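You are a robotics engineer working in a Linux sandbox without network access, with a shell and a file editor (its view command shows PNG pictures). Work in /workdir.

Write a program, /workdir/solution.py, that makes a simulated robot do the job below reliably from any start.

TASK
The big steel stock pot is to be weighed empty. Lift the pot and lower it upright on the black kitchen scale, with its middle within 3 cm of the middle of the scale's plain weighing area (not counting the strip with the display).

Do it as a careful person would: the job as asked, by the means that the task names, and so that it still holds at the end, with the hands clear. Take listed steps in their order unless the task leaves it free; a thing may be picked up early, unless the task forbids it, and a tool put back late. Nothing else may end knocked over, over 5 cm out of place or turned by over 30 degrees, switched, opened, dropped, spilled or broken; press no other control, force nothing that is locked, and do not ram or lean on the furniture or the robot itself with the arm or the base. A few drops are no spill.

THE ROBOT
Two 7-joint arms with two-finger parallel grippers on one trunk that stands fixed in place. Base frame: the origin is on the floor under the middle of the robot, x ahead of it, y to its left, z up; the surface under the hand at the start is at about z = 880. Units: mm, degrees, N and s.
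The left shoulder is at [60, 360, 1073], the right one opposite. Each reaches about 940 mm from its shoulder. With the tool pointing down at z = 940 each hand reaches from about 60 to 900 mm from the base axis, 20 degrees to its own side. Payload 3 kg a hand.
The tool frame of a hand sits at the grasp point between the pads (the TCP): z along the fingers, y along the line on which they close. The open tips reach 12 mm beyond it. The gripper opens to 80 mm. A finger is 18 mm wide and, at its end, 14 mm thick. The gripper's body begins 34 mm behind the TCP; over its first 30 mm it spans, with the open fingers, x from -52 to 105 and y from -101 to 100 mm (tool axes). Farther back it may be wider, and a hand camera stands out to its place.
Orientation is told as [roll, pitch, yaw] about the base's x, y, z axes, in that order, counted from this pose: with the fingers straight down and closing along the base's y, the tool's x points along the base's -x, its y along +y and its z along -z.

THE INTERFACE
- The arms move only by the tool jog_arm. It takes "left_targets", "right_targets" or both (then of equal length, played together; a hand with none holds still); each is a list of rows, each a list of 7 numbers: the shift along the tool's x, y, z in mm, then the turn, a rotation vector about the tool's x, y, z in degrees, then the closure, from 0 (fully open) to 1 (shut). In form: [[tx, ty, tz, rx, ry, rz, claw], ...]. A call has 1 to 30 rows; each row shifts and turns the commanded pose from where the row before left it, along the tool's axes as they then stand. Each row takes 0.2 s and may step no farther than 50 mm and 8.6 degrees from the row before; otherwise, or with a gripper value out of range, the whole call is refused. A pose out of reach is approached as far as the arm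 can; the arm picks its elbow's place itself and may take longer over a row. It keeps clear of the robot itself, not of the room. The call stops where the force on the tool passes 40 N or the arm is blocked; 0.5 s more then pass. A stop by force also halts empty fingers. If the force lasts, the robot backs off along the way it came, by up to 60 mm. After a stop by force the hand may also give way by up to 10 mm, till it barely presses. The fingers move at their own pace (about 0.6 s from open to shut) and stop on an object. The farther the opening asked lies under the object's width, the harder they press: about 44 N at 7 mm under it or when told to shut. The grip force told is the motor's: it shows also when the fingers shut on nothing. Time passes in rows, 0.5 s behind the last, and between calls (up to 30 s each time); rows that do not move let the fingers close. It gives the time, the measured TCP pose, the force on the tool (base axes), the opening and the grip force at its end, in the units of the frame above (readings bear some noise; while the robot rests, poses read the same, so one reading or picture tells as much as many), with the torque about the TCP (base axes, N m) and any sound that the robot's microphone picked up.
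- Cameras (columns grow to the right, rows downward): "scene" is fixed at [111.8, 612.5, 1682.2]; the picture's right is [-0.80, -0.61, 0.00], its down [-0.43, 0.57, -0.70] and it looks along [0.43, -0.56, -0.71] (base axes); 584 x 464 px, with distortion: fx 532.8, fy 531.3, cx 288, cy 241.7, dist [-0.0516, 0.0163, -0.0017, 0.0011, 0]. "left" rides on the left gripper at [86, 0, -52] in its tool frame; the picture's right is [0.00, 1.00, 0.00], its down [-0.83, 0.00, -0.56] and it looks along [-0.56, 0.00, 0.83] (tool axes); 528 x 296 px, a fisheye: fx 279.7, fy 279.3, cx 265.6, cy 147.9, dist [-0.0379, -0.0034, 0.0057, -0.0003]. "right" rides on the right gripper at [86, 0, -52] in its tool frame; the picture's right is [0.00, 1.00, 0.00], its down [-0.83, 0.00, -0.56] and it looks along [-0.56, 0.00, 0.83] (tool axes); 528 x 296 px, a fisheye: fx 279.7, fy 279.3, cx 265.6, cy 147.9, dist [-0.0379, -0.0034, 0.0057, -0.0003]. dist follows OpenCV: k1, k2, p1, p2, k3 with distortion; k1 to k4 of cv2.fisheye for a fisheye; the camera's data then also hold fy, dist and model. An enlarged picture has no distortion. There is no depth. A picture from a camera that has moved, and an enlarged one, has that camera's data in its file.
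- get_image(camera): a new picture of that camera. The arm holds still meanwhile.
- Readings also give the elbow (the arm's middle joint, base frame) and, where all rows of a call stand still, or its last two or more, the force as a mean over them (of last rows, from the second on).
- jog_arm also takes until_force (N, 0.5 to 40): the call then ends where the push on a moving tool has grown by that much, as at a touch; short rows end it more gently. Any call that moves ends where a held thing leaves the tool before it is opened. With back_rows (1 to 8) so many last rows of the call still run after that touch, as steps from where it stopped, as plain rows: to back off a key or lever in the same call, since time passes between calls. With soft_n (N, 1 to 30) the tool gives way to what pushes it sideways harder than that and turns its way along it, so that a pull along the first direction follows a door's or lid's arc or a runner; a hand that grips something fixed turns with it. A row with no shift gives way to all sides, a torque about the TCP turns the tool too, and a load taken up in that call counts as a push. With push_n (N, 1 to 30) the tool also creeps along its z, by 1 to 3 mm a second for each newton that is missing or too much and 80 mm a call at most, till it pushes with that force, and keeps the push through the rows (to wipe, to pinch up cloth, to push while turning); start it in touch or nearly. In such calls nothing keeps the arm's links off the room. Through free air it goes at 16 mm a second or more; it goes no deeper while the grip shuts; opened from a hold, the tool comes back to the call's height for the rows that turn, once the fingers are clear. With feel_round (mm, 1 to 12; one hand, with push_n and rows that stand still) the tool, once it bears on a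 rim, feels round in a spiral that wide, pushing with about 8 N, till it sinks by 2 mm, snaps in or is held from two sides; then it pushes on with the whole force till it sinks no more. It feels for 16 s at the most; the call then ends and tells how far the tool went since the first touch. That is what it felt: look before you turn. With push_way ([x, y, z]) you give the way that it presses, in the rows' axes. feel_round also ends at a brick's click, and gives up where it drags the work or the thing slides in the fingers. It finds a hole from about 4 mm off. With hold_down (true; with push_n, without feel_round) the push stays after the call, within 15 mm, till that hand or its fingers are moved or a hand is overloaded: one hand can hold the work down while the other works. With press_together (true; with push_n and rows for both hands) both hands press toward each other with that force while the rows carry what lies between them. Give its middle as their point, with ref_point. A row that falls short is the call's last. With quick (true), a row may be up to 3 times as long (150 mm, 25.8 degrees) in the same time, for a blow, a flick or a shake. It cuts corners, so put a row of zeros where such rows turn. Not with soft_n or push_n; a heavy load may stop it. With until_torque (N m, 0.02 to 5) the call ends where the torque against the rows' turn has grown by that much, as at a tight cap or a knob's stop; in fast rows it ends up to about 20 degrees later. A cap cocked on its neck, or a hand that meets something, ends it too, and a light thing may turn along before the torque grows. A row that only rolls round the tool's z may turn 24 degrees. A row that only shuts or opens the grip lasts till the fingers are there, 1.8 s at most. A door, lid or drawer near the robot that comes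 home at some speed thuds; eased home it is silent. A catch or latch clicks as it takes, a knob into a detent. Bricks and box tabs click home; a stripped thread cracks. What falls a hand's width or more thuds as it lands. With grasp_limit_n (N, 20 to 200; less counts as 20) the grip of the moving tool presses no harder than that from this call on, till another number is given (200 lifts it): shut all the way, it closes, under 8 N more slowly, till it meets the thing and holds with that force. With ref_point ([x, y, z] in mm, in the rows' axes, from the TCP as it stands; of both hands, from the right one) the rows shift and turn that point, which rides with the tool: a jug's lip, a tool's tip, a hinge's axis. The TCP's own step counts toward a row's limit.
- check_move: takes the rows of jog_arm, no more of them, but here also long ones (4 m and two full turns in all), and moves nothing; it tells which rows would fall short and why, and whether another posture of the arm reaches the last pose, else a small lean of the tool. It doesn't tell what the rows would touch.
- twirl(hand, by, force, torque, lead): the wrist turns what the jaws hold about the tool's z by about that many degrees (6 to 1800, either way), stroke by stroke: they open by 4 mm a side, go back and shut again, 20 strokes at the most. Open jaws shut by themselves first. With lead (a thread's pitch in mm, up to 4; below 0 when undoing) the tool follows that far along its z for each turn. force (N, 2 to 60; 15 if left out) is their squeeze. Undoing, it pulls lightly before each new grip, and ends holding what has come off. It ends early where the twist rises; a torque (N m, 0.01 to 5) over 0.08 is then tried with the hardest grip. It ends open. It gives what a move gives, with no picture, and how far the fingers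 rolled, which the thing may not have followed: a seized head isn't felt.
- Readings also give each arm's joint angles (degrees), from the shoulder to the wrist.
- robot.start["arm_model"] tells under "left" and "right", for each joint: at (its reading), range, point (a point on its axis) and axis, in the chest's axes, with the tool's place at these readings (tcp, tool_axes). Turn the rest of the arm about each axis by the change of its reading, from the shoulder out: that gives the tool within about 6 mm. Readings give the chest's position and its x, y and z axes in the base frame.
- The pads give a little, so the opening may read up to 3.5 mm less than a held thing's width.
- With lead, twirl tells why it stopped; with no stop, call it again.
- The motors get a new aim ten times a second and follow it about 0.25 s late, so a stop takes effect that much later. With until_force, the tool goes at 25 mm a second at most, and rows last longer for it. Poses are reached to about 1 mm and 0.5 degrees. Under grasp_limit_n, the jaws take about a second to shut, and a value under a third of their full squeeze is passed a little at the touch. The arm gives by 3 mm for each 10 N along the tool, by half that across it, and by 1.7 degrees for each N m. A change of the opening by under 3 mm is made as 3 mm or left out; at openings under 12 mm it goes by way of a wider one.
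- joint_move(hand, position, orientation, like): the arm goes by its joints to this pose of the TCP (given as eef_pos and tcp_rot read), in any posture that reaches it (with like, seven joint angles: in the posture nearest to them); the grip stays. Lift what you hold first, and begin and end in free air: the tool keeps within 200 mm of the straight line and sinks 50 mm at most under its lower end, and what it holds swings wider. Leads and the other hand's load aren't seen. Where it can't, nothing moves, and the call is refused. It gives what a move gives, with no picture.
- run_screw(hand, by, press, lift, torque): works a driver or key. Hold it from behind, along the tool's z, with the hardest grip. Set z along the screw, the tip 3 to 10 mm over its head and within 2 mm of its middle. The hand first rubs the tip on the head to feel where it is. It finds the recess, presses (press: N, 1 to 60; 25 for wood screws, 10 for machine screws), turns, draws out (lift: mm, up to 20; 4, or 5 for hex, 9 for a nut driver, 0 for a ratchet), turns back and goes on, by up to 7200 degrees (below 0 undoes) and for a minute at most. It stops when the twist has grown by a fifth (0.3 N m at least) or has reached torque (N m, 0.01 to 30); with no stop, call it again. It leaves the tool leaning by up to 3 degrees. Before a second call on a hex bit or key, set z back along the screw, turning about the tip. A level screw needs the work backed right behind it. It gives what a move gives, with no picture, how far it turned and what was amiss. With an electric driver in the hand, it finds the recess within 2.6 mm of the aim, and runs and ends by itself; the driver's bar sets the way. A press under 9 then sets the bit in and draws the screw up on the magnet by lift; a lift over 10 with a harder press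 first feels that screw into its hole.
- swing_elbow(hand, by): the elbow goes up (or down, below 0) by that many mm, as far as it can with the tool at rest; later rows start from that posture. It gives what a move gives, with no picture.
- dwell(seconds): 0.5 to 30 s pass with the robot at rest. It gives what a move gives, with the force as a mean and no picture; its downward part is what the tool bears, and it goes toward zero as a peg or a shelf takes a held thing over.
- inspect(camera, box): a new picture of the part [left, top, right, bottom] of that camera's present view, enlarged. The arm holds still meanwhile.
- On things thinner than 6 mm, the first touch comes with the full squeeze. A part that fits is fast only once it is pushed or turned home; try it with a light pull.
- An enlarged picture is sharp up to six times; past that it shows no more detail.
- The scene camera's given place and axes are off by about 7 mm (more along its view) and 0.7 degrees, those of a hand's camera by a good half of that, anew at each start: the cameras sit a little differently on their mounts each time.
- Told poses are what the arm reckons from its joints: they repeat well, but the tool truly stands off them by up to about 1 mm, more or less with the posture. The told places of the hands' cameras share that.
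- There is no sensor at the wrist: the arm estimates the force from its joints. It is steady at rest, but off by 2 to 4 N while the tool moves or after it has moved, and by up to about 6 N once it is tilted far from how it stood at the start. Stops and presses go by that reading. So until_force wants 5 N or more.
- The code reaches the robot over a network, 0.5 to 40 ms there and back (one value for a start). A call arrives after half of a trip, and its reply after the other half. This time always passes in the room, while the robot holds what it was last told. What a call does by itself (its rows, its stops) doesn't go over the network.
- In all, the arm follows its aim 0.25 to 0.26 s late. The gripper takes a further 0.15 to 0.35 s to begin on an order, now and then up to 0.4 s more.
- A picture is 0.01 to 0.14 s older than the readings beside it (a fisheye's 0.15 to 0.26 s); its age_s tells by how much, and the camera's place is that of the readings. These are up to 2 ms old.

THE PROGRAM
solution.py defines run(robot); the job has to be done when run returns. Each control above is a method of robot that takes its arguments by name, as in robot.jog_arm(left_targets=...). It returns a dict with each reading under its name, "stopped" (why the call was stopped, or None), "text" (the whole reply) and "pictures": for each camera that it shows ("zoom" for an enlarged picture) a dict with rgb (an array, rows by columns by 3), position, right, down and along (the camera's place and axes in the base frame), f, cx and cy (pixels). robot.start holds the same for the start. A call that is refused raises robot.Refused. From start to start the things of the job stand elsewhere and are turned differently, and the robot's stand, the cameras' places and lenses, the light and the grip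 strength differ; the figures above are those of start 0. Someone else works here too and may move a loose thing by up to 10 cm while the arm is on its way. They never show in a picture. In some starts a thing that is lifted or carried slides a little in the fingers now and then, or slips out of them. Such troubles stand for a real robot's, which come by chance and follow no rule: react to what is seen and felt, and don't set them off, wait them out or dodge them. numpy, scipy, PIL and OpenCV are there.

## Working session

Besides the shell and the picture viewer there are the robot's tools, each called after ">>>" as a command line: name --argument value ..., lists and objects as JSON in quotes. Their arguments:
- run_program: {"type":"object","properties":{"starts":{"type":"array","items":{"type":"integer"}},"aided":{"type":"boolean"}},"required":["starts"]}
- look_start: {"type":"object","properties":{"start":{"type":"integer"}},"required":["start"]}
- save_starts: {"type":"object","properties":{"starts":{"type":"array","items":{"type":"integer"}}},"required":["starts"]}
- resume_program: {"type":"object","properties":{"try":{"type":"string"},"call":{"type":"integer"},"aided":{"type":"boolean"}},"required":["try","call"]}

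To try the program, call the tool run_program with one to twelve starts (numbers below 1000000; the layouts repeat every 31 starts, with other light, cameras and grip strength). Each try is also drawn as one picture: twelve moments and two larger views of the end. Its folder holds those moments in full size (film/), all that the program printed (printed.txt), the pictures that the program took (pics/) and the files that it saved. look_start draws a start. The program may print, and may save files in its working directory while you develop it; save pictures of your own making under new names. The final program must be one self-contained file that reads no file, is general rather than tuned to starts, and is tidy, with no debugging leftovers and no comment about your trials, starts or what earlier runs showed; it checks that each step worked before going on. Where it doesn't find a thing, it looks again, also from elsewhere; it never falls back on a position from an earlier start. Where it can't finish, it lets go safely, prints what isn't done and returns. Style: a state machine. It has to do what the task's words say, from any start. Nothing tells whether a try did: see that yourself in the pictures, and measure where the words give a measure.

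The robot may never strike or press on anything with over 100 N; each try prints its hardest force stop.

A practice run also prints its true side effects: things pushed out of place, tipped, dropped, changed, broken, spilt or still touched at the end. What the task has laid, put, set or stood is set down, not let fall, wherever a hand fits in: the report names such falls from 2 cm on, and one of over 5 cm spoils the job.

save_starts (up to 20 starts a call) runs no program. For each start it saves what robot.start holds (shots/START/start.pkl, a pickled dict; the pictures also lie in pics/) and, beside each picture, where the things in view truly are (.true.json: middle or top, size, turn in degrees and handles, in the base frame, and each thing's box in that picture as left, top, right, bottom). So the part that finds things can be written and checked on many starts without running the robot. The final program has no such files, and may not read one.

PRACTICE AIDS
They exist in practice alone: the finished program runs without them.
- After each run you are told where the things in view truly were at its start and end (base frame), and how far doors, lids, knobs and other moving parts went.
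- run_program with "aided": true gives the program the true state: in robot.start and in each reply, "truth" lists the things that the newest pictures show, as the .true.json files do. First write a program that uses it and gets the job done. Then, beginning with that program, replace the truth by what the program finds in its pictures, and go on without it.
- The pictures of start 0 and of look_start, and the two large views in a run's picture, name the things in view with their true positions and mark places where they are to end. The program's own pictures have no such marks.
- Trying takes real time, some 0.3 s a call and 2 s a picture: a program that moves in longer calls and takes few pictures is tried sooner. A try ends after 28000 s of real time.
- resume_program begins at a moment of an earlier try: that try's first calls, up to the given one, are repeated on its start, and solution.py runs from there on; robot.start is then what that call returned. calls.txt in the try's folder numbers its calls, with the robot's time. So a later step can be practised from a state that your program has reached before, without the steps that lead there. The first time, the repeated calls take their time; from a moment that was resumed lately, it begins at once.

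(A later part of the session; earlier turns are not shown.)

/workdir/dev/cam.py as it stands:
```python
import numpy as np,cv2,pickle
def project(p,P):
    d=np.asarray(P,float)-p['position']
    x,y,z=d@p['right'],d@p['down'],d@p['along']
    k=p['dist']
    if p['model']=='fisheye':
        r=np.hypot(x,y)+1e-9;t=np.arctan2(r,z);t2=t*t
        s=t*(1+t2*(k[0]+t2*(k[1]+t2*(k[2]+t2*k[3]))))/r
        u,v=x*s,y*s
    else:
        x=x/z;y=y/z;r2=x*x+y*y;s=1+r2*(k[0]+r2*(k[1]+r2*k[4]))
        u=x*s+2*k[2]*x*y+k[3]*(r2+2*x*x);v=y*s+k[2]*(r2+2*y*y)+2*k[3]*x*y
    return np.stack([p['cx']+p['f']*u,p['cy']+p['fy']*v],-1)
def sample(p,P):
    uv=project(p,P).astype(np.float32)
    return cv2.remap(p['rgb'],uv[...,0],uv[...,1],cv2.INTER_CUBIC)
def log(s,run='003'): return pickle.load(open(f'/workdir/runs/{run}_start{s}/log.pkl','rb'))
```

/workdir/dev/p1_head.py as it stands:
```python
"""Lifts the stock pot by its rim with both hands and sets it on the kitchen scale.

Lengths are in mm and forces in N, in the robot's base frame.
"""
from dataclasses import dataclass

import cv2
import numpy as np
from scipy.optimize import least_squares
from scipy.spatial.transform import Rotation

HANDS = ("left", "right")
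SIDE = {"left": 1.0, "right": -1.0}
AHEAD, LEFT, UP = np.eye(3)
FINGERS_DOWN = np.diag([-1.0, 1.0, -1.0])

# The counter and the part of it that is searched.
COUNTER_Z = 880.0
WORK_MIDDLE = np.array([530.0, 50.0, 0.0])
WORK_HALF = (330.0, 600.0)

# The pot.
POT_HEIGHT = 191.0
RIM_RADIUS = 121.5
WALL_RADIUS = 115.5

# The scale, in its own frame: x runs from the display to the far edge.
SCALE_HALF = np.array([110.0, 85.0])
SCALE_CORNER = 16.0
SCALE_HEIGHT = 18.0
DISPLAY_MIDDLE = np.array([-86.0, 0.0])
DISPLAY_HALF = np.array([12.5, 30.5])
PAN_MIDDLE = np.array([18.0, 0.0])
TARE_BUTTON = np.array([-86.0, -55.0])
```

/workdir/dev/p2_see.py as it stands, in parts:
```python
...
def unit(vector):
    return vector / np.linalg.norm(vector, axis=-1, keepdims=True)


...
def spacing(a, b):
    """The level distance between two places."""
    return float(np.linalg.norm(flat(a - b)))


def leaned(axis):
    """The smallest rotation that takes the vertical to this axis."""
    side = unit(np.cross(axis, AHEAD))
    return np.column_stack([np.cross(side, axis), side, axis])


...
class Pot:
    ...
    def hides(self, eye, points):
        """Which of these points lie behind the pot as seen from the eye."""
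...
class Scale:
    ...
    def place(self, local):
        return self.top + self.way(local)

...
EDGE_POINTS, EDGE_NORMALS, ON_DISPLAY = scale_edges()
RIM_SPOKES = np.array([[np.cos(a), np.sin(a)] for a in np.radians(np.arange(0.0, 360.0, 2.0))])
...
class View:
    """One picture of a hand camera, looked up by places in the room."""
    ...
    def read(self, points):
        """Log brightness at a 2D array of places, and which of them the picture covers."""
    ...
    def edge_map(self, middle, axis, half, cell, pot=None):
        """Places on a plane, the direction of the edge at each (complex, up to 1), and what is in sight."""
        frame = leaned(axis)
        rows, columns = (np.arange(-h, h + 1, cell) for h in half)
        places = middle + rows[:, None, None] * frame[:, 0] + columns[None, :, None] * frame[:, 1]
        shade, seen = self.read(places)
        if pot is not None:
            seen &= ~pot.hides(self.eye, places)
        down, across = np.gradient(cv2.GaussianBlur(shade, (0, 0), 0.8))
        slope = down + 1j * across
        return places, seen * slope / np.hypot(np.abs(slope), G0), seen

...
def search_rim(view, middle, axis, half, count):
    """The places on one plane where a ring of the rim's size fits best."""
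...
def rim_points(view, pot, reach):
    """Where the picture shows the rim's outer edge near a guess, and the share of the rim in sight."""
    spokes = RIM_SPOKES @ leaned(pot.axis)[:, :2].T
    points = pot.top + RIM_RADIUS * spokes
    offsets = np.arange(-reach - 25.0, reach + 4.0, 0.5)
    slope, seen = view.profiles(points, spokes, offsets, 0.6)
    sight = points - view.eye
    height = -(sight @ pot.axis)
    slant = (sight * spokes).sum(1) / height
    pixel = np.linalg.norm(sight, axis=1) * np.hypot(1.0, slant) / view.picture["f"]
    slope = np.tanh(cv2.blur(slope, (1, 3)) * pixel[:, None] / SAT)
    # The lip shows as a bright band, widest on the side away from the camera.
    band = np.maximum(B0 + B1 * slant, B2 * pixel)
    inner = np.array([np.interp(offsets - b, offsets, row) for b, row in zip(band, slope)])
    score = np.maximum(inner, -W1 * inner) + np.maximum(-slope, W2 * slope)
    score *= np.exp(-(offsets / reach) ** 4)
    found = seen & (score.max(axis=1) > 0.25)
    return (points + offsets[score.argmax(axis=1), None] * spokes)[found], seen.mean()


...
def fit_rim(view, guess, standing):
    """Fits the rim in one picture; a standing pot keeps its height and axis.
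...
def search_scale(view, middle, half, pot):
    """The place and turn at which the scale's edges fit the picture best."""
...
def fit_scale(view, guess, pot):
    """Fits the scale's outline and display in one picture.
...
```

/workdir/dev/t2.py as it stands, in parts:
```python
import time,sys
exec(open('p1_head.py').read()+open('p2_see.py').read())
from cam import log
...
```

```bash
cd /workdir/dev; python - <<'E'
s=open('p2_see.py').read()
s=s.replace("np.abs(slope), G0)","np.abs(slope), 0.03)").replace("/ SAT)","/ 0.08)").replace("np.maximum(B0 + B1 * slant, B2 * pixel)","np.maximum(5.0 + 8.0 * slant, 2.5 * pixel)").replace("-W1 * inner","-0.3 * inner").replace("W2 * slope","0.3 * slope")
open('p2_see.py','w').write(s)
E
cat > t5.py <<'E'
import time,sys
exec(open('p1_head.py').read()+open('p2_see.py').read())
from cam import log
np.set_printoptions(precision=1,suppress=True,linewidth=200)
S4=[3,6,10,13,14,15,16,17,18,19]
e=log(13,'004')[-1]; print(e['truth']['stock pot']); print(e['truth']['kitchen scale']); print(e['truth']['kitchen scale pan'])
# false candidates
T=[];F=[]
for run,S in (('004',S4),('003',range(1,13))):
  for s in S:
    for e in log(s,run):
      if e['tag'] not in('look','over'): continue
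      C=np.array(e['truth']['stock pot']['centre'])+[0,0,95]
      for c in HANDS:
        v=View(e['pics'][c]); t0=time.time()
        for g in search_rim(v,WORK_MIDDLE+1071*UP,UP,WORK_HALF,4):
            p,vis,sup=fit_rim(v,g,False)
            (T if spacing(p.top,C)<15 else F).append((sup,vis,p.tilt,p.top[2],spacing(p.top,C),s))
        dt=time.time()-t0
T=np.array(T);F=np.array(F);print(dt,len(T),len(F))
np.set_printoptions(precision=2)
print(T[np.argsort(T[:,0])[:10]]);print(T[np.argsort(T[:,1])[:5]]); print(F[np.argsort(-F[:,0])[:25]])
E
python t5.py
```

```text
{'name': 'stock pot', 'centre': [596.0, -3.0, 986.0], 'size': [308.0, 243.0, 191.0], 'yaw': -91.0, 'tilt': 6, 'foot_top_z': [875.0, 1097.0], 'handles': [[595.0, -146.0, 1066.0], [599.0, 153.0, 1036.0]]}
{'name': 'kitchen scale', 'centre': [582.0, -172.0, 889.0], 'size': [170.0, 220.0, 18.0], 'yaw': -93.0, 'tilt': 0, 'foot_top_z': [880.0, 898.0]}
{'name': 'kitchen scale pan', 'top': [599.0, -172.0, 898.0], 'size': [146.0, 140.0], 'yaw': -93.0}
0.1326918601989746 115 237
[[   0.68    1.      7.71 1061.88    5.38   10.  ]
 [   0.69    1.      0.94 1075.38    2.41   15.  ]
 [   0.73    1.      3.   1086.68   13.43    3.  ]
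 [   0.75    1.      0.33 1072.85    7.41    2.  ]
 [   0.77    1.      0.13 1072.47    6.78    2.  ]
 [   0.77    1.      1.06 1064.46    6.1    19.  ]
 [   0.81    1.      1.05 1066.44    1.75   13.  ]
 [   0.82    1.      0.39 1068.62    2.24   13.  ]
 [   0.82    1.      1.13 1059.01    8.38   16.  ]
 [   0.83    1.      0.54 1073.36    2.91   15.  ]]
[[   0.9     0.86    0.33 1076.31    8.22    4.  ]
 [   0.98    1.      0.17 1062.46    1.42    3.  ]
 [   0.91    1.      0.2  1063.22    1.77    3.  ]
 [   0.91    1.      1.27 1069.15    5.37    3.  ]
 [   0.93    1.      0.85 1066.8     7.24    6.  ]]
[[   0.7     1.      2.51 1091.56   18.94    3.  ]
 [   0.7     0.62    1.87 1084.51  221.73   17.  ]
 [   0.69    1.      4.27 1104.84   49.89   11.  ]
 [   0.68    1.      5.52 1099.25   23.86   10.  ]
 [   0.68    1.      6.11 1086.93   27.54    3.  ]
 [   0.68    1.      5.28 1099.86   25.74   10.  ]
 [   0.68    1.      5.88 1087.8    26.45    3.  ]
 [   0.68    1.      1.18 1078.84   19.93   12.  ]
 [   0.67    1.      3.94 1090.21   19.31    9.  ]
 [   0.66    0.67    0.63 1077.    225.91   10.  ]
 [   0.64    1.      7.62 1093.97   34.39   14.  ]
 [   0.64    1.      6.79 1090.11   25.39    6.  ]
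 [   0.64    1.      5.59 1089.69   17.25    6.  ]
 [   0.63    1.      4.44 1103.96   42.46    7.  ]
 [   0.63    1.      9.5  1088.14   20.27   17.  ]
 [   0.61    1.      9.69 1092.94   49.16    6.  ]
 [   0.6     0.63    5.82 1071.14  172.85    9.  ]
 [   0.59    1.      4.63 1057.82  254.07   18.  ]
 [   0.59    0.57    7.37 1082.12  240.7    16.  ]
 [   0.59    0.58   11.98 1076.89  204.76    5.  ]
 [   0.58    0.6     3.09 1081.08  215.77    6.  ]
 [   0.58    1.      5.86 1097.25   23.77    7.  ]
 [   0.58    0.55    7.61 1083.76  278.34    2.  ]
 [   0.57    1.     11.25 1067.66   38.65    3.  ]
 [   0.57    0.62    6.95 1077.35  244.39   19.  ]]
```

```bash
cd /workdir/dev; cat > t6.py <<'E'
import time,sys
exec(open('p1_head.py').read()+open('p2_see.py').read())
from cam import log,project
np.set_printoptions(precision=1,suppress=True,linewidth=200)
S4=[3,6,10,13,14,15,16,17,18,19]
ims=[]
for s in S4:
    for e in log(s,'004'):
      if e['tag'] not in('tilted','tiltedlook'): continue
      t=e['truth']['stock pot'];C=np.array(t['centre'])
      for c in HANDS:
        v=View(e['pics'][c]); t0=time.time(); R=[]
        for g in search_rim(v,WORK_MIDDLE+1080*UP,UP,WORK_HALF,4):
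            p,vis,sup=fit_rim(v,g,False); R.append((sup,vis,p))
        k=int(np.argmax([r[0] for r in R])); sup,vis,p=R[k]
        print(s,e['tag'][-4:],c[0],'tilt',t['tilt'],'k',k,f'sup {sup:.2f} vis {vis:.2f} tilt {p.tilt:.1f}',p.top-95.5*p.axis-C,np.degrees(p.axis[:2]))
        if e['tag']=='tilted' and c=='left':
            pic=e['pics'][c]; im=pic['rgb'].copy()
            for u in project(pic,p.top+121.5*RIM_SPOKES@leaned(p.axis)[:,:2].T)[::2]: cv2.circle(im,tuple(np.round(u).astype(int)),1,(255,0,0),-1)
            ims.append(im[:,:,::-1])
cv2.imwrite('m1.png',np.vstack([np.hstack(ims[i:i+3]) for i in (1,4,7)]))
E
python t6.py
```

```text
3 lted l tilt 0 k 0 sup 0.64 vis 1.00 tilt 6.6 [-37.4   9.3  21.7] [ 2.5 -6.1]
3 lted r tilt 0 k 0 sup 0.88 vis 1.00 tilt 0.6 [ 5.  -2.1 -0.5] [-0.5 -0.3]
3 look l tilt 0 k 2 sup 0.53 vis 1.00 tilt 3.1 [  59.  -298.8   24.8] [2.7 1.3]
3 look r tilt 0 k 0 sup 0.75 vis 1.00 tilt 1.3 [ 4.8 -4.   0.3] [-1.2  0.5]
6 lted l tilt 10 k 0 sup 0.91 vis 1.00 tilt 9.6 [ 1.6 -4.7 -5. ] [0.2 9.6]
6 lted r tilt 10 k 0 sup 0.92 vis 1.00 tilt 9.6 [1.7 1.4 1. ] [-0.3  9.6]
6 look l tilt 10 k 0 sup 0.82 vis 1.00 tilt 9.5 [ 3.2 -4.5 -6.6] [-0.6  9.4]
6 look r tilt 10 k 0 sup 0.87 vis 1.00 tilt 9.7 [-0.1  0.5  0.5] [-0.3  9.6]
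10 lted l tilt 6 k 1 sup 0.96 vis 1.00 tilt 5.9 [-2.4 -2.7  2.5] [-0.1  5.9]
10 lted r tilt 6 k 0 sup 0.91 vis 1.00 tilt 4.9 [-8.   6.  -3.5] [0.6 4.9]
10 look l tilt 6 k 0 sup 0.89 vis 1.00 tilt 6.1 [-0.2 -3.3  0.9] [-0.7  6.1]
10 look r tilt 6 k 0 sup 0.59 vis 1.00 tilt 2.1 [-22.    8.3   9.6] [1.3 1.7]
13 lted l tilt 6 k 0 sup 0.97 vis 1.00 tilt 5.6 [-0.3 -3.   6.8] [-0.1  5.5]
13 lted r tilt 6 k 0 sup 0.85 vis 1.00 tilt 5.1 [ 0.8 -1.3 -4. ] [-0.1  5.1]
13 look l tilt 6 k 0 sup 0.82 vis 1.00 tilt 6.0 [ 0.3 -5.7  6.2] [-0.8  6. ]
13 look r tilt 6 k 2 sup 0.89 vis 1.00 tilt 5.9 [ 0.1 -3.4 -4.8] [-0.3  5.9]
14 lted l tilt 0 k 0 sup 0.96 vis 1.00 tilt 0.8 [ 1.5 -7.6 -6.6] [-0.4  0.7]
14 lted r tilt 0 k 0 sup 0.92 vis 1.00 tilt 0.4 [-0.4  1.6 -3. ] [ 0.1 -0.4]
14 look l tilt 0 k 0 sup 0.96 vis 1.00 tilt 1.1 [ 1.7 -8.6 -7.9] [-0.7  0.9]
14 look r tilt 0 k 1 sup 0.88 vis 1.00 tilt 0.9 [-0.   1.  -4.7] [-0.8  0.2]
15 lted l tilt 6 k 1 sup 0.97 vis 1.00 tilt 5.9 [-2.   1.3  2.5] [0.1 5.9]
15 lted r tilt 6 k 0 sup 0.88 vis 1.00 tilt 5.4 [ 4.2 -2.8 -2.3] [-0.4  5.4]
15 look l tilt 6 k 0 sup 0.92 vis 1.00 tilt 5.8 [-1.3  0.7  1.4] [-0.4  5.8]
15 look r tilt 6 k 1 sup 0.66 vis 1.00 tilt 3.8 [ 6.9  2.9 -5.3] [-0.2  3.8]
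16 lted l tilt 7 k 0 sup 0.92 vis 1.00 tilt 7.2 [2.5 2.4 0.1] [-0.9  7.2]
16 lted r tilt 7 k 0 sup 0.65 vis 1.00 tilt 2.8 [ 7.5  3.7 -9.1] [-0.3  2.8]
16 look l tilt 7 k 0 sup 0.78 vis 1.00 tilt 7.0 [3.5 2.2 0.3] [-1.   6.9]
16 look r tilt 7 k 0 sup 0.61 vis 1.00 tilt 2.6 [-12.9   2.5   9.2] [1.2 2.3]
17 lted l tilt 7 k 0 sup 0.93 vis 1.00 tilt 6.9 [ 3.7  1.9 -3.4] [-0.7  6.9]
17 lted r tilt 7 k 0 sup 0.89 vis 1.00 tilt 6.5 [ 6.5 -1.   0. ] [-0.3  6.5]
17 look l tilt 7 k 0 sup 0.77 vis 1.00 tilt 6.5 [ 4.8  2.2 -4.1] [-0.9  6.4]
17 look r tilt 7 k 1 sup 0.79 vis 1.00 tilt 6.7 [ 8.4 -0.5 -1.8] [-1.1  6.6]
18 lted l tilt 6 k 0 sup 0.92 vis 1.00 tilt 7.0 [-2.7 -3.8  1.5] [-0.2  6.9]
18 lted r tilt 6 k 0 sup 0.91 vis 1.00 tilt 6.1 [ 1.3 -3.1 -0.6] [-0.   6.1]
18 look l tilt 6 k 0 sup 0.73 vis 1.00 tilt 6.8 [ 0.3 -3.6 -0.8] [-0.7  6.7]
18 look r tilt 6 k 0 sup 0.79 vis 1.00 tilt 6.7 [ 2.5 -2.6 -3.3] [-0.8  6.7]
19 lted l tilt 5 k 0 sup 0.95 vis 1.00 tilt 5.7 [ 0.1 -6.5  4.8] [-0.2  5.7]
19 lted r tilt 5 k 3 sup 0.64 vis 1.00 tilt 1.7 [ 6.1  4.  -8.3] [-0.7  1.5]
19 look l tilt 5 k 0 sup 0.81 vis 1.00 tilt 6.2 [ 2.5 -7.8  2.4] [-0.9  6.1]
19 look r tilt 5 k 0 sup 0.62 vis 1.00 tilt 3.2 [-11.5  -1.2   0.9] [1.  3.1]
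```

View /workdir/dev/m1.png

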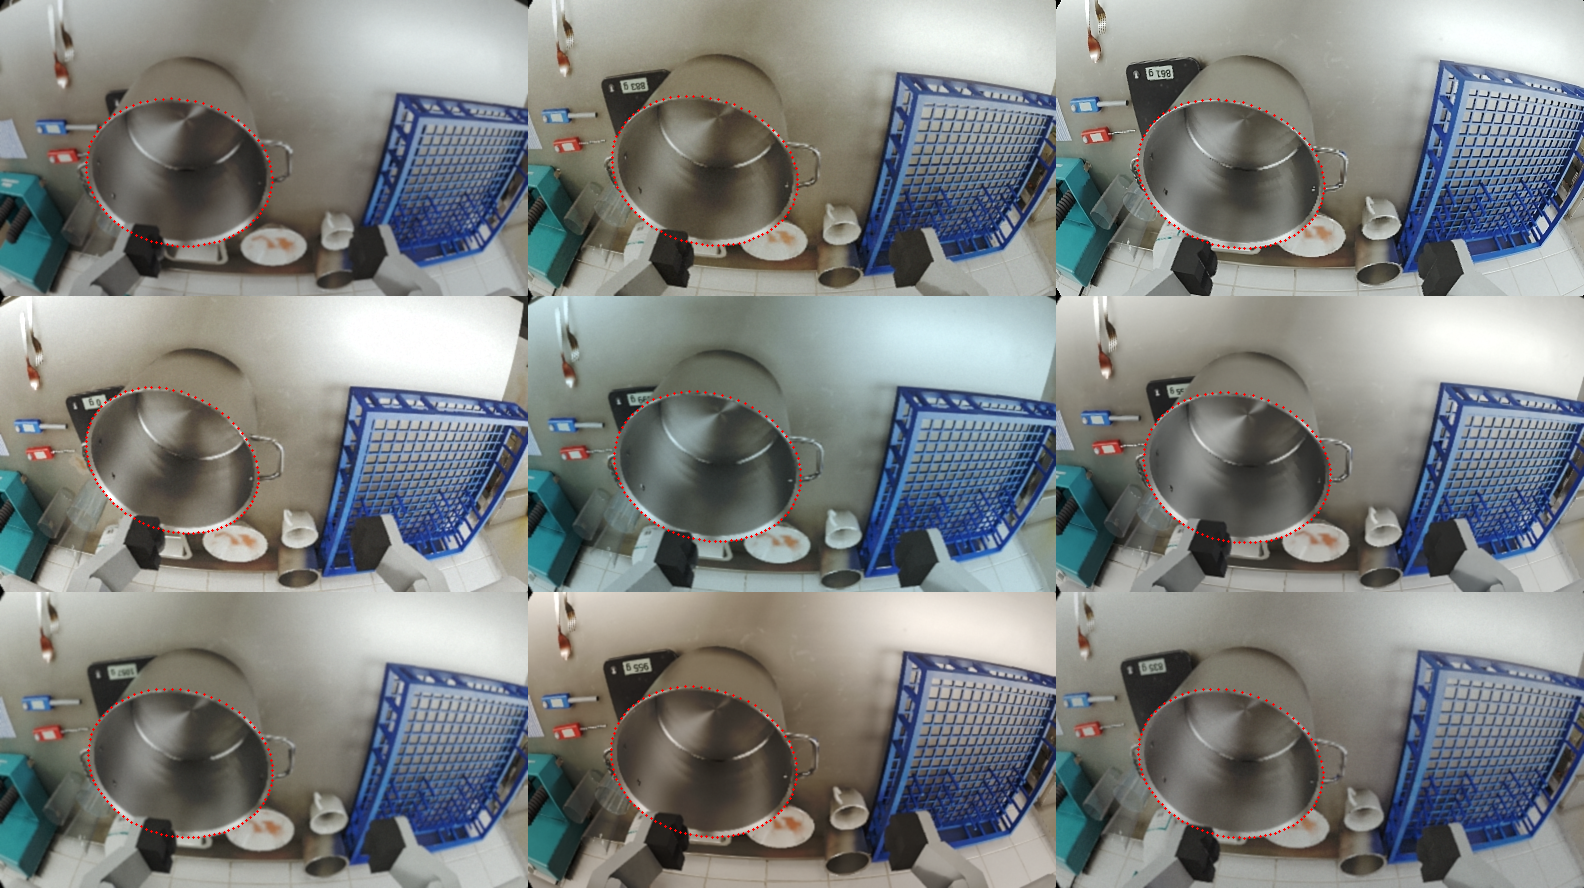

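```bash
cd /workdir/dev; cat > t7.py <<'E'
import time,sys
exec(open('p1_head.py').read()+open('p2_see.py').read())
from cam import log,project
np.set_printoptions(precision=1,suppress=True,linewidth=200)
S4=[3,6,10,13,14,15,16,17,18,19]
ims=[]
for run,S in (('004',S4),('003',range(1,13))):
  for s in S:
    L=log(s,run); prev=[e for e in L if e['tag']=='over'][0]; C0=np.array(prev['truth']['stock pot']['centre'])+[0,0,95]
    for e in L:
      if e['tag']!='hover': continue
      C=np.array(e['truth']['stock pot']['centre'])+[0,0,95]
      hand=(np.array(e['last']['left_eef_pos'])+e['last']['right_eef_pos'])/2; hand[2]=1071
      out=f'{run} {s} off {(C-hand)[:2]}'
      for c in HANDS:
        v=View(e['pics'][c])
        p,vis,sup=fit_rim(v,Pot(hand+[3,-3,2],UP),False)
        out+=f' | {c[0]} sup {sup:.2f} vis {vis:.2f} tilt {p.tilt:.1f} {p.top-C}'
        if run=='004' and len(ims)<12:
            pic=e['pics'][c]; im=pic['rgb'].copy()
            for u in project(pic,p.top+121.5*RIM_SPOKES@leaned(p.axis)[:,:2].T)[::2]: cv2.circle(im,tuple(np.round(u).astype(int)),1,(255,0,0),-1)
            for u in project(pic,rim_points(v,p,12.)[0]): cv2.circle(im,tuple(np.round(u).astype(int)),1,(0,255,0),-1)
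            ims.append(im[:,:,::-1])
      print(out)
cv2.imwrite('m1.png',np.vstack([np.hstack(ims[i:i+3]) for i in (0,3,6,9)]))
E
python t7.py
```

```text
004 3 off [-0.5 -0. ] | l sup 0.78 vis 0.44 tilt 5.3 [10.8  2.  -9.2] | r sup 0.75 vis 0.38 tilt 1.1 [-0.8  0.4  0.9]
004 6 off [-0.2  0. ] | l sup 0.73 vis 0.46 tilt 9.4 [ 18.1  -5.7 -17.9] | r sup 0.85 vis 0.33 tilt 2.6 [-6.4  4.1  9.6]
004 10 off [51.  26.8] | l sup 0.00 vis 0.00 tilt 0.0 [-48.  -29.8   2. ] | r sup 0.00 vis 0.00 tilt 0.0 [-48.  -29.8   2. ]
004 10 off [0.1 0.1] | l sup 0.84 vis 0.37 tilt 0.3 [-1.9 -2.2  4.5] | r sup 0.67 vis 0.38 tilt 1.6 [-11.6   5.2   2.8]
004 13 off [-0.5  0.3] | l sup 0.95 vis 0.33 tilt 1.4 [-7.8 -1.7 10.7] | r sup 0.88 vis 0.41 tilt 0.3 [-2.2 -0.9 -1.1]
004 14 off [ 0.3 -0.4] | l sup 0.71 vis 0.47 tilt 11.8 [ 17.2  -3.5 -22.6] | r sup 0.84 vis 0.41 tilt 1.5 [ 2.   0.1 -3. ]
004 15 off [-0.1  0.2] | l sup 0.90 vis 0.37 tilt 0.4 [-0.4  0.8  5.3] | r sup 0.90 vis 0.40 tilt 1.4 [ 4.1 -4.3 -2.9]
004 16 off [-0.1 -0.1] | l sup 0.86 vis 0.39 tilt 0.6 [-6.7  3.4  3.9] | r sup 0.60 vis 0.33 tilt 2.8 [-7.   4.   1.9]
004 17 off [0.4 0.1] | l sup 0.82 vis 0.37 tilt 1.5 [-7.1  2.4  4.1] | r sup 0.84 vis 0.38 tilt 1.4 [ 3.7 -1.5  3.9]
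004 18 off [-0.2  0.3] | l sup 0.83 vis 0.39 tilt 1.1 [-2.5 -2.3  1.7] | r sup 0.85 vis 0.33 tilt 4.4 [-14.5   2.3  10.3]
004 19 off [-10.4  77.2] | l sup 0.00 vis 0.00 tilt 0.0 [ 13.4 -80.2   2. ] | r sup 0.00 vis 0.00 tilt 0.0 [ 13.4 -80.2   2. ]
004 19 off [0.3 0.1] | l sup 0.69 vis 0.33 tilt 2.0 [-7.4 -2.7  8.3] | r sup 0.65 vis 0.49 tilt 7.5 [ 19.8  -4.  -16.8]
003 1 off [ 0.9 -0.5] | l sup 0.68 vis 0.36 tilt 2.4 [-11.1   1.    4.9] | r sup 0.67 vis 0.25 tilt 14.6 [-48.4   3.6  44.8]
003 2 off [ 0.5 -0.7] | l sup 0.73 vis 0.42 tilt 0.1 [ 0.2 -4.3  1.7] | r sup 0.82 vis 0.32 tilt 4.6 [-13.3   0.2  14.6]
003 3 off [-0.4 -0.3] | l sup 0.56 vis 0.29 tilt 6.7 [-30.6  -2.6  23.3] | r sup 0.63 vis 0.30 tilt 7.3 [-23.1   3.2  18.9]
003 4 off [0.5 0.1] | l sup 0.77 vis 0.41 tilt 3.2 [-18.3  -0.6   8.9] | r sup 0.78 vis 0.28 tilt 6.9 [-25.5   3.2  25.6]
003 5 off [ 0.9 -0.4] | l sup 0.66 vis 0.39 tilt 1.7 [-3.   2.1  3.1] | r sup 0.62 vis 0.29 tilt 8.5 [-27.5   2.5  22. ]
003 6 off [ 1.1 -0.6] | l sup 0.57 vis 0.44 tilt 0.3 [ 4.5 -5.9 -2.8] | r sup 0.59 vis 0.30 tilt 5.2 [-19.2   5.5  17.9]
003 7 off [ 0.8 -0.4] | l sup 0.82 vis 0.43 tilt 0.2 [ 5.  -4.3 -1.1] | r sup 0.86 vis 0.27 tilt 7.5 [-31.4   2.9  25.2]
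003 8 off [ -6.6 -61.8] | l sup 0.00 vis 0.00 tilt 0.0 [ 9.6 58.8  2. ] | r sup 0.00 vis 0.00 tilt 0.0 [ 9.6 58.8  2. ]
003 8 off [-0.6 -0.7] | l sup 0.63 vis 0.33 tilt 6.2 [-14.4   2.   20.2] | r sup 0.00 vis 0.00 tilt 0.0 [ 3.6 -2.3  2. ]
003 9 off [ 0.  -0.4] | l sup 0.83 vis 0.42 tilt 0.7 [3.4 1.4 1.1] | r sup 0.76 vis 0.21 tilt 11.0 [-50.9   3.7  40. ]
003 10 off [-0.2 -1.3] | l sup 0.71 vis 0.28 tilt 7.0 [-32.6  -0.4  22.4] | r sup 0.74 vis 0.28 tilt 12.8 [-46.    5.4  38. ]
003 11 off [-83.8 -54.6] | l sup 0.00 vis 0.00 tilt 0.0 [86.8 51.6  2. ] | r sup 0.00 vis 0.08 tilt 0.0 [86.8 51.6  2. ]
003 11 off [-0.5 -0.5] | l sup 0.76 vis 0.42 tilt 1.6 [ 8.  -1.5  1. ] | r sup 0.55 vis 0.31 tilt 6.7 [-22.4   3.8  19. ]
003 12 off [-74.8 -16.5] | l sup 0.00 vis 0.00 tilt 0.0 [77.8 13.5  2. ] | r sup 0.00 vis 0.00 tilt 0.0 [77.8 13.5  2. ]
003 12 off [-0.2  0.1] | l sup 0.59 vis 0.30 tilt 4.2 [-18.   -0.3  19.3] | r sup 0.72 vis 0.32 tilt 7.1 [-20.    0.5  19.1]
```

View /workdir/dev/m1.png

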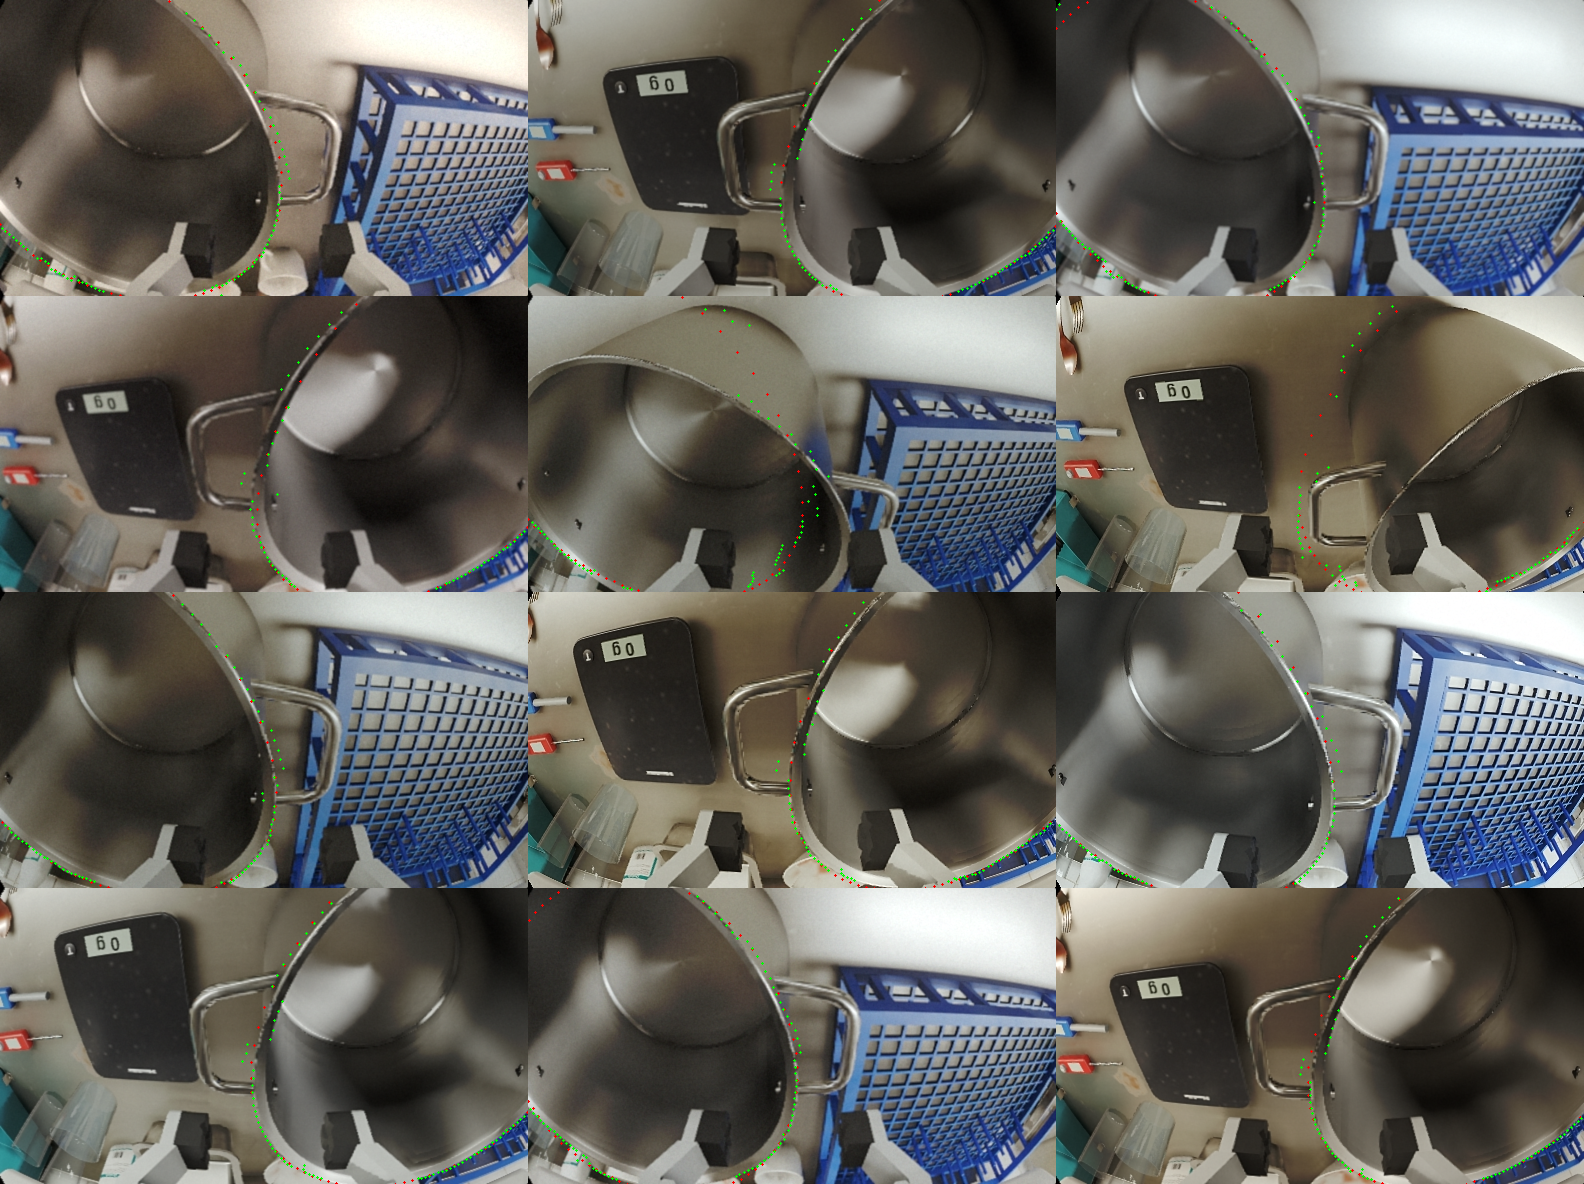

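```bash
cd /workdir/dev; cat > t8.py <<'E'
import time,sys
exec(open('p1_head.py').read()+open('p2_see.py').read())
from cam import log,project
np.set_printoptions(precision=1,suppress=True,linewidth=200)
def true_pot(e):
    t=e['truth']['stock pot']; C=np.array(t['centre']); H=np.array(t['handles'])
    a=unit(H.mean(0)-C); w=unit(H[1]-H[0]); a=unit(a-(a@w)*w)
    if t['tilt']==0: a=UP
    return Pot(C+95.2*a,a)
if __name__=='__main__':
  ims=[]
  for s in (13,10):
    for e in log(s,'004'):
      if e['tag'] not in('shut','lifted','mid'): continue
      p=true_pot(e); l=e['last']
      print(s,e['tag'],p.top,p.tilt,l['left_eef_pos'],l['right_eef_pos'],l['left_width'],l['right_width'])
      row=[]
      for c in HANDS:
            pic=e['pics'][c]; im=pic['rgb'].copy()
            for u in project(pic,p.top+121.5*RIM_SPOKES@leaned(p.axis)[:,:2].T)[::2]: cv2.circle(im,tuple(np.round(u).astype(int)),1,(255,0,0),-1)
            row.append(im[:,:,::-1])
      ims.append(np.hstack(row))
  cv2.imwrite('m1.png',np.vstack([np.hstack([ims[i],ims[i+5]]) for i in range(4)]))
E
python t8.py
```

```text
13 shut [ 522.   136.  1071.2] 0.0 [522.0, 251.0, 1047.0] [521.9, 21.1, 1047.4] 4.3 4.3
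13 lifted [ 522.   136.2 1086.1] 2.2906100426385936 [522.0, 253.3, 1089.1] [522.3, 19.1, 1089.7] 7.8 7.8
13 mid [ 546.3   91.9 1087.1] 3.082270683567482 [547.6, 209.6, 1091.4] [546.5, -24.3, 1089.1] 7.8 7.8
13 mid [ 572.    49.2 1088.1] 2.871971091307261 [572.7, 166.2, 1091.4] [571.2, -67.6, 1090.1] 7.8 7.8
13 mid [ 597.     5.5 1091.2] 1.5275353175062507 [598.3, 122.4, 1092.1] [597.4, -111.8, 1096.6] 7.8 7.8
10 shut [ 520.   268.  1071.2] 0.0 [519.8, 383.3, 1047.2] [520.0, 153.0, 1046.4] 4.3 4.3
10 lifted [ 520.7  268.7 1106. ] 3.471741348716776 [520.2, 384.4, 1091.8] [520.2, 152.0, 1088.2] 7.7 4.8
10 mid [ 536.7  226.4 1107.1] 2.7054047132911925 [536.0, 341.5, 1090.3] [536.0, 110.2, 1088.5] 4.6 4.6
10 mid [ 551.3  183.1 1107.1] 2.520928441776103 [551.7, 298.0, 1089.7] [551.6, 67.0, 1087.9] 4.6 4.6
10 mid [ 567.3  139.1 1106.1] 2.5293229330320206 [567.4, 254.2, 1089.2] [567.4, 23.4, 1087.1] 4.6 4.6
```

View /workdir/dev/m1.png

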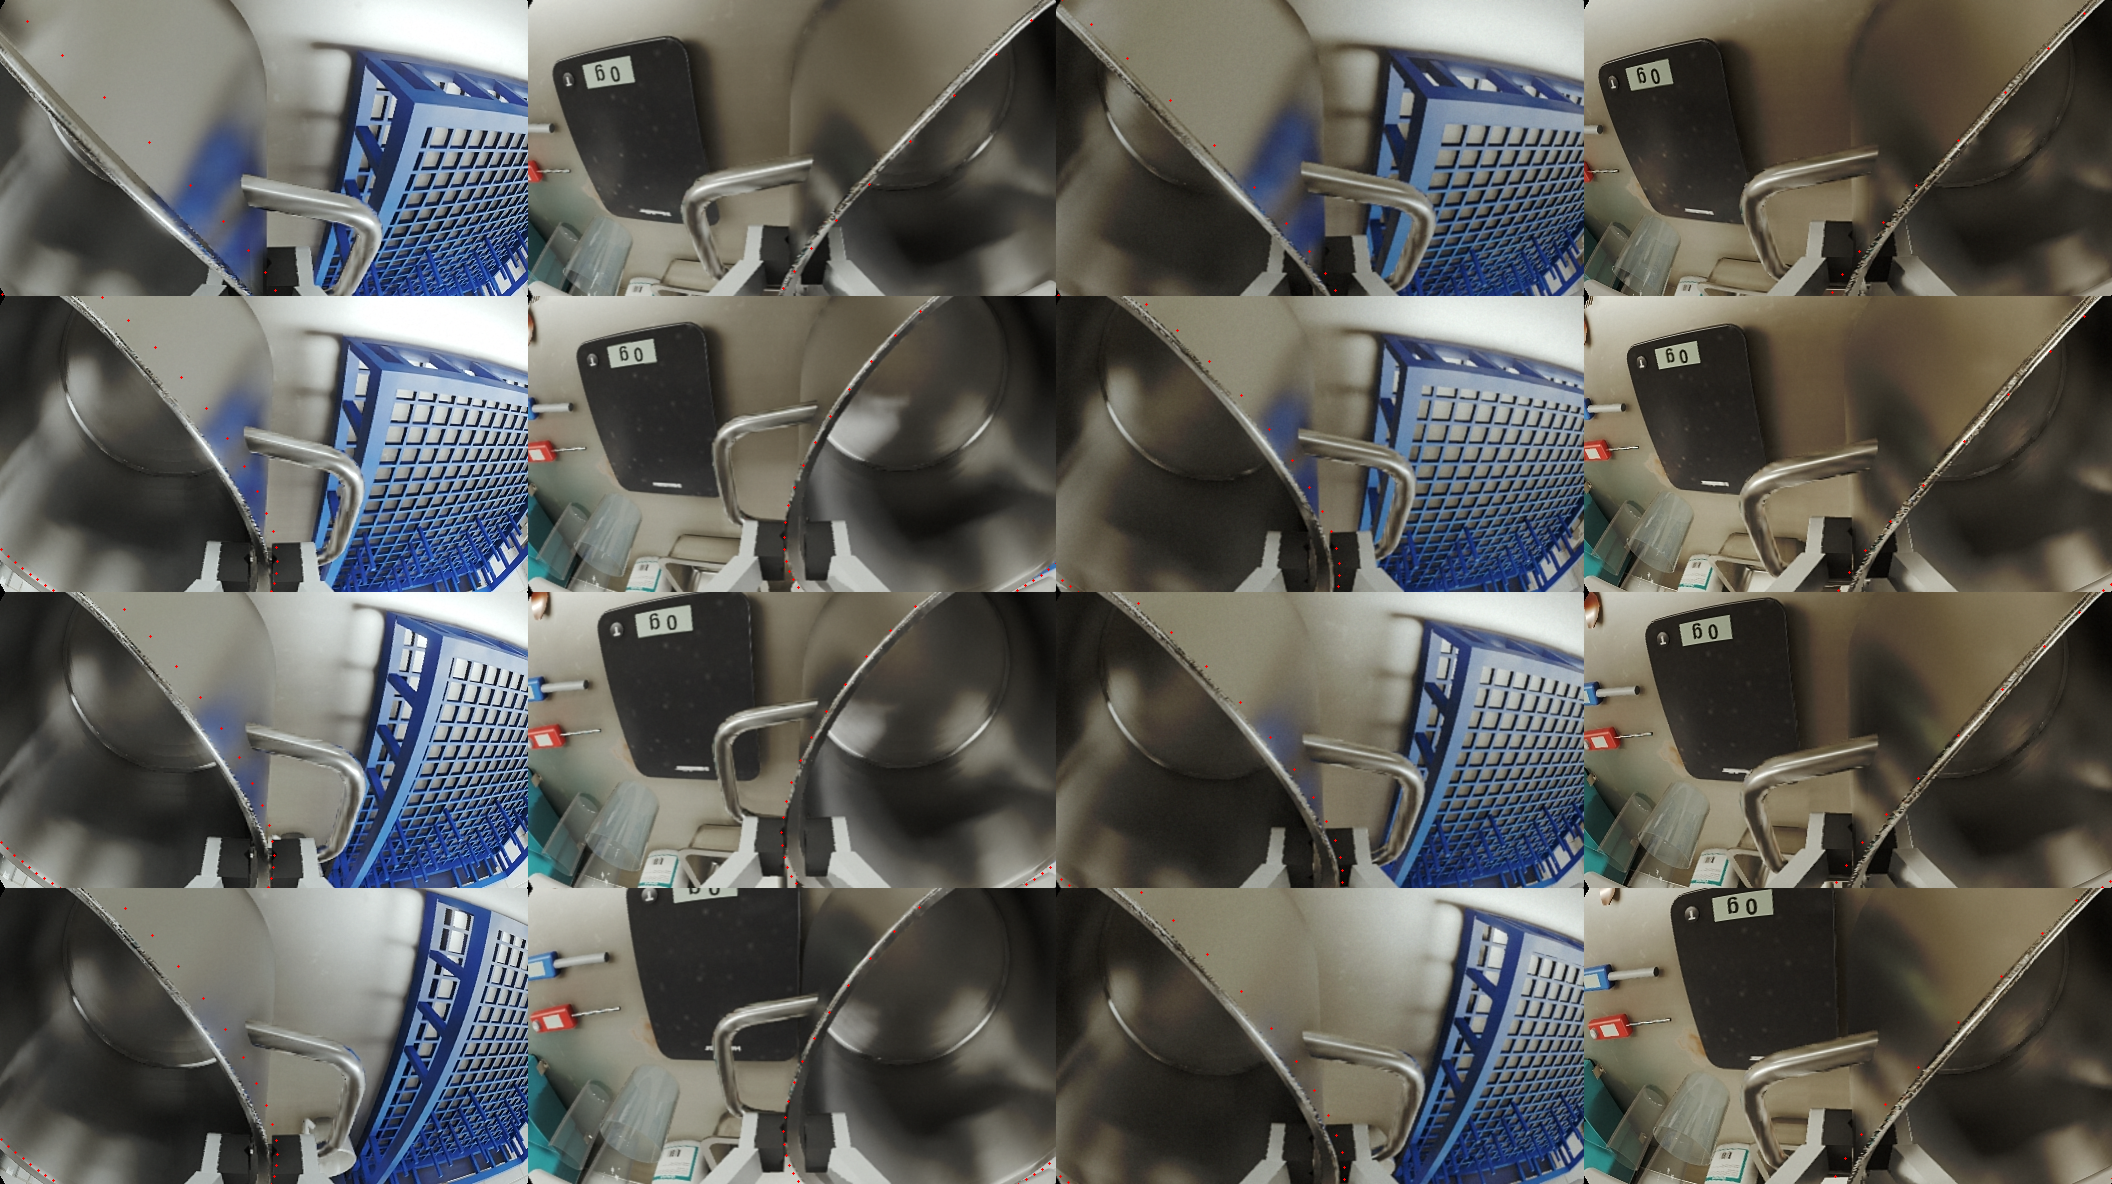

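```bash
cd /workdir/dev; cat > t9.py <<'E'
import time,sys
exec(open('p1_head.py').read()+open('p2_see.py').read())
from cam import log,project
np.set_printoptions(precision=1,suppress=True,linewidth=200)
def true_pot(e):
    t=e['truth']['stock pot']; C=np.array(t['centre']); H=np.array(t['handles'])
    a=unit(H.mean(0)-C); w=unit(H[1]-H[0]); a=unit(a-(a@w)*w)
    if t['tilt']==0: a=UP
    return Pot(C+95.2*a,a)
S4=[3,6,10,13,14,15,16,17,18,19]
R={}
for run,S in (('004',S4),('003',range(1,13))):
  for s in S:
    for e in log(s,run):
      if run=='003' and e['tag'] not in('look','end','above'): continue
      pot=true_pot(e); t=e['truth']['kitchen scale']; pan=np.array(e['truth']['kitchen scale pan']['top']); yaw=np.radians(t['yaw']+90)
      for c in HANDS:
        v=View(e['pics'][c]); t0=time.time()
        g=search_scale(v,WORK_MIDDLE+898*UP,WORK_HALF,pot); dt=time.time()-t0
        sc,vis,sup=fit_scale(v,g,pot)
        g2=Scale(np.array(t['centre'])+[4,-4,9],yaw+.02)
        sc2,vis2,sup2=fit_scale(v,g2,pot)
        f=lambda sc,vis,sup:[*(sc.place(PAN_MIDDLE)-pan)[:2],(np.degrees(sc.yaw-yaw)+180)%360-180,100*vis,100*sup]
        R.setdefault((e['tag'],c),[]).append([s]+f(sc,vis,sup)+f(sc2,vis2,sup2))
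print(dt)
np.set_printoptions(precision=0)
for k,A in R.items():
    A=np.array(A); ok=np.hypot(A[:,1],A[:,2])<15; ok2=np.hypot(A[:,6],A[:,7])<15
    print(k,len(A),'search ok',ok.sum(),'sup ok',np.sort(A[ok,5])[[0,-1]] if ok.any() else '', 'sup bad',np.sort(A[~ok,5])[-3:],'| local ok',ok2.sum(),'mean',A[ok2,6:].mean(0),'sd',A[ok2,6:].std(0),'bad sup',np.sort(A[~ok2,10])[-3:])
E
python t9.py 2>&1 | grep -v Warn
```

```text
1.0127534866333008
('look', 'left') 22 search ok 21 sup ok [49. 84.] sup bad [49.] | local ok 21 mean [-2. -0.  1. 95. 61.] sd [4. 5. 1. 6. 8.] bad sup [48.]
('look', 'right') 22 search ok 22 sup ok [43. 94.] sup bad [] | local ok 22 mean [ -3.  -2.  -0. 100.  74.] sd [ 5.  4.  1.  0. 10.] bad sup []
('over', 'left') 10 search ok 10 sup ok [ 0. 82.] sup bad [] | local ok 10 mean [-0. -0.  0. 61. 63.] sd [ 3.  8.  1. 14. 23.] bad sup []
('over', 'right') 10 search ok 10 sup ok [36. 76.] sup bad [] | local ok 10 mean [ -0.   1.  -0. 100.  52.] sd [5. 4. 1. 0. 9.] bad sup []
('hover', 'left') 12 search ok 0 sup ok  sup bad [56. 59. 67.] | local ok 12 mean [ 4. -4.  1.  2.  0.] sd [0. 0. 0. 5. 0.] bad sup []
('hover', 'right') 12 search ok 12 sup ok [34. 73.] sup bad [] | local ok 12 mean [  0.   4.   1. 100.  62.] sd [ 4.  4.  1.  0. 11.] bad sup []
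('shut', 'left') 10 search ok 0 sup ok  sup bad [38. 39. 42.] | local ok 10 mean [ 4. -4.  1.  0.  0.] sd [0. 0. 0. 0. 0.] bad sup []
('shut', 'right') 10 search ok 9 sup ok [48. 83.] sup bad [26.] | local ok 10 mean [  1.   4.   2. 100.  58.] sd [ 3.  4.  4.  0. 14.] bad sup []
('lifted', 'left') 10 search ok 0 sup ok  sup bad [56. 61. 74.] | local ok 10 mean [ 4. -4.  1.  0.  0.] sd [0. 0. 0. 0. 0.] bad sup []
('lifted', 'right') 10 search ok 10 sup ok [42. 73.] sup bad [] | local ok 10 mean [  1.   4.   1. 100.  61.] sd [4. 4. 1. 0. 9.] bad sup []
('mid', 'left') 30 search ok 0 sup ok  sup bad [58. 60. 70.] | local ok 30 mean [ 4. -4.  1.  0.  0.] sd [0. 0. 0. 0. 0.] bad sup []
('mid', 'right') 30 search ok 28 sup ok [ 0. 96.] sup bad [31. 32.] | local ok 30 mean [ 1.  3.  1. 72. 59.] sd [ 4.  3.  1. 25. 24.] bad sup []
('dropped', 'left') 10 search ok 0 sup ok  sup bad [ 0. 40. 54.] | local ok 10 mean [ 4. -4.  1.  0.  0.] sd [0. 1. 0. 0. 0.] bad sup []
('dropped', 'right') 10 search ok 7 sup ok [  0. 100.] sup bad [ 0. 33. 76.] | local ok 10 mean [ 1.  2.  0. 44. 48.] sd [ 4.  3.  0. 22. 40.] bad sup []
('tilted', 'left') 10 search ok 9 sup ok [ 71. 100.] sup bad [28.] | local ok 10 mean [ 1.  1.  2. 47. 70.] sd [ 2.  8.  2. 18. 25.] bad sup []
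('tilted', 'right') 10 search ok 10 sup ok [17. 92.] sup bad [] | local ok 10 mean [ 1.  1.  0. 71. 67.] sd [ 4.  3.  1. 15. 19.] bad sup []
('tiltedlook', 'left') 10 search ok 9 sup ok [59. 91.] sup bad [32.] | local ok 10 mean [ 2. -1.  0. 58. 72.] sd [ 3.  6.  0. 19. 27.] bad sup []
('tiltedlook', 'right') 10 search ok 10 sup ok [50. 88.] sup bad [] | local ok 10 mean [ 1. -0.  0. 74. 62.] sd [ 6.  3.  0. 17. 25.] bad sup []
('above', 'left') 12 search ok 0 sup ok  sup bad [ 0. 19. 24.] | local ok 12 mean [ 4. -4.  1.  0.  0.] sd [0. 0. 0. 0. 0.] bad sup []
('above', 'right') 12 search ok 1 sup ok [64. 64.] sup bad [18. 30. 45.] | local ok 12 mean [ 4. -3.  1.  6.  6.] sd [ 1.  1.  0. 21. 19.] bad sup []
('end', 'left') 12 search ok 10 sup ok [ 0. 17.] sup bad [0. 0.] | local ok 11 mean [ 5. -1.  1. 22.  4.] sd [4. 4. 1. 8. 6.] bad sup [0.]
('end', 'right') 12 search ok 12 sup ok [ 0. 65.] sup bad [] | local ok 12 mean [ 2. -1.  0. 32. 34.] sd [ 5.  4.  2. 16. 37.] bad sup []
```

```bash
cd /workdir/dev; cat > t10.py <<'E'
import time,sys
exec(open('p1_head.py').read()+open('p2_see.py').read())
from cam import log,project,sample
from t8 import true_pot
ims=[]
for run,s,tag,c in [('004',3,'look','right'),('004',6,'look','left'),('004',10,'over','right'),('004',13,'over','right'),('004',14,'hover','right'),('004',15,'lifted','right'),('004',16,'mid','right'),('004',17,'tilted','right'),('003',1,'end','right'),('003',2,'end','left'),('003',4,'end','right'),('004',14,'tiltedlook','right')]:
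    e=[e for e in log(s,run) if e['tag']==tag][-1]
    pot=true_pot(e); t=e['truth']['kitchen scale']; yaw=np.radians(t['yaw']+90)
    v=View(e['pics'][c]); sc,vis,sup=fit_scale(v,Scale(np.array(t['centre'])+[0,0,9],yaw),pot)
    K=1.6; a=np.arange(-140,140,1/K); b=np.arange(-120,120,1/K)
    P=sc.place(np.stack(np.meshgrid(a,b,indexing='ij'),-1)); im=sample(e['pics'][c],P).copy()
    im=(255*(im/255)**.7).astype(np.uint8)
    hid=pot.hides(v.eye,sc.place(EDGE_POINTS))
    for p,h in zip(EDGE_POINTS,hid): cv2.circle(im,(int((p[1]+120)*K),int((p[0]+140)*K)),1,(0,0,255) if h else (255,0,0),-1)
    cv2.putText(im,f'{tag} {c} {vis:.2f} {sup:.2f}',(3,14),0,.5,(0,255,0)); ims.append(im[:,:,::-1])
cv2.imwrite('m1.png',np.vstack([np.hstack(ims[i:i+4]) for i in (0,4,8)]))
E
python t10.py
```

```text
(no output)
```

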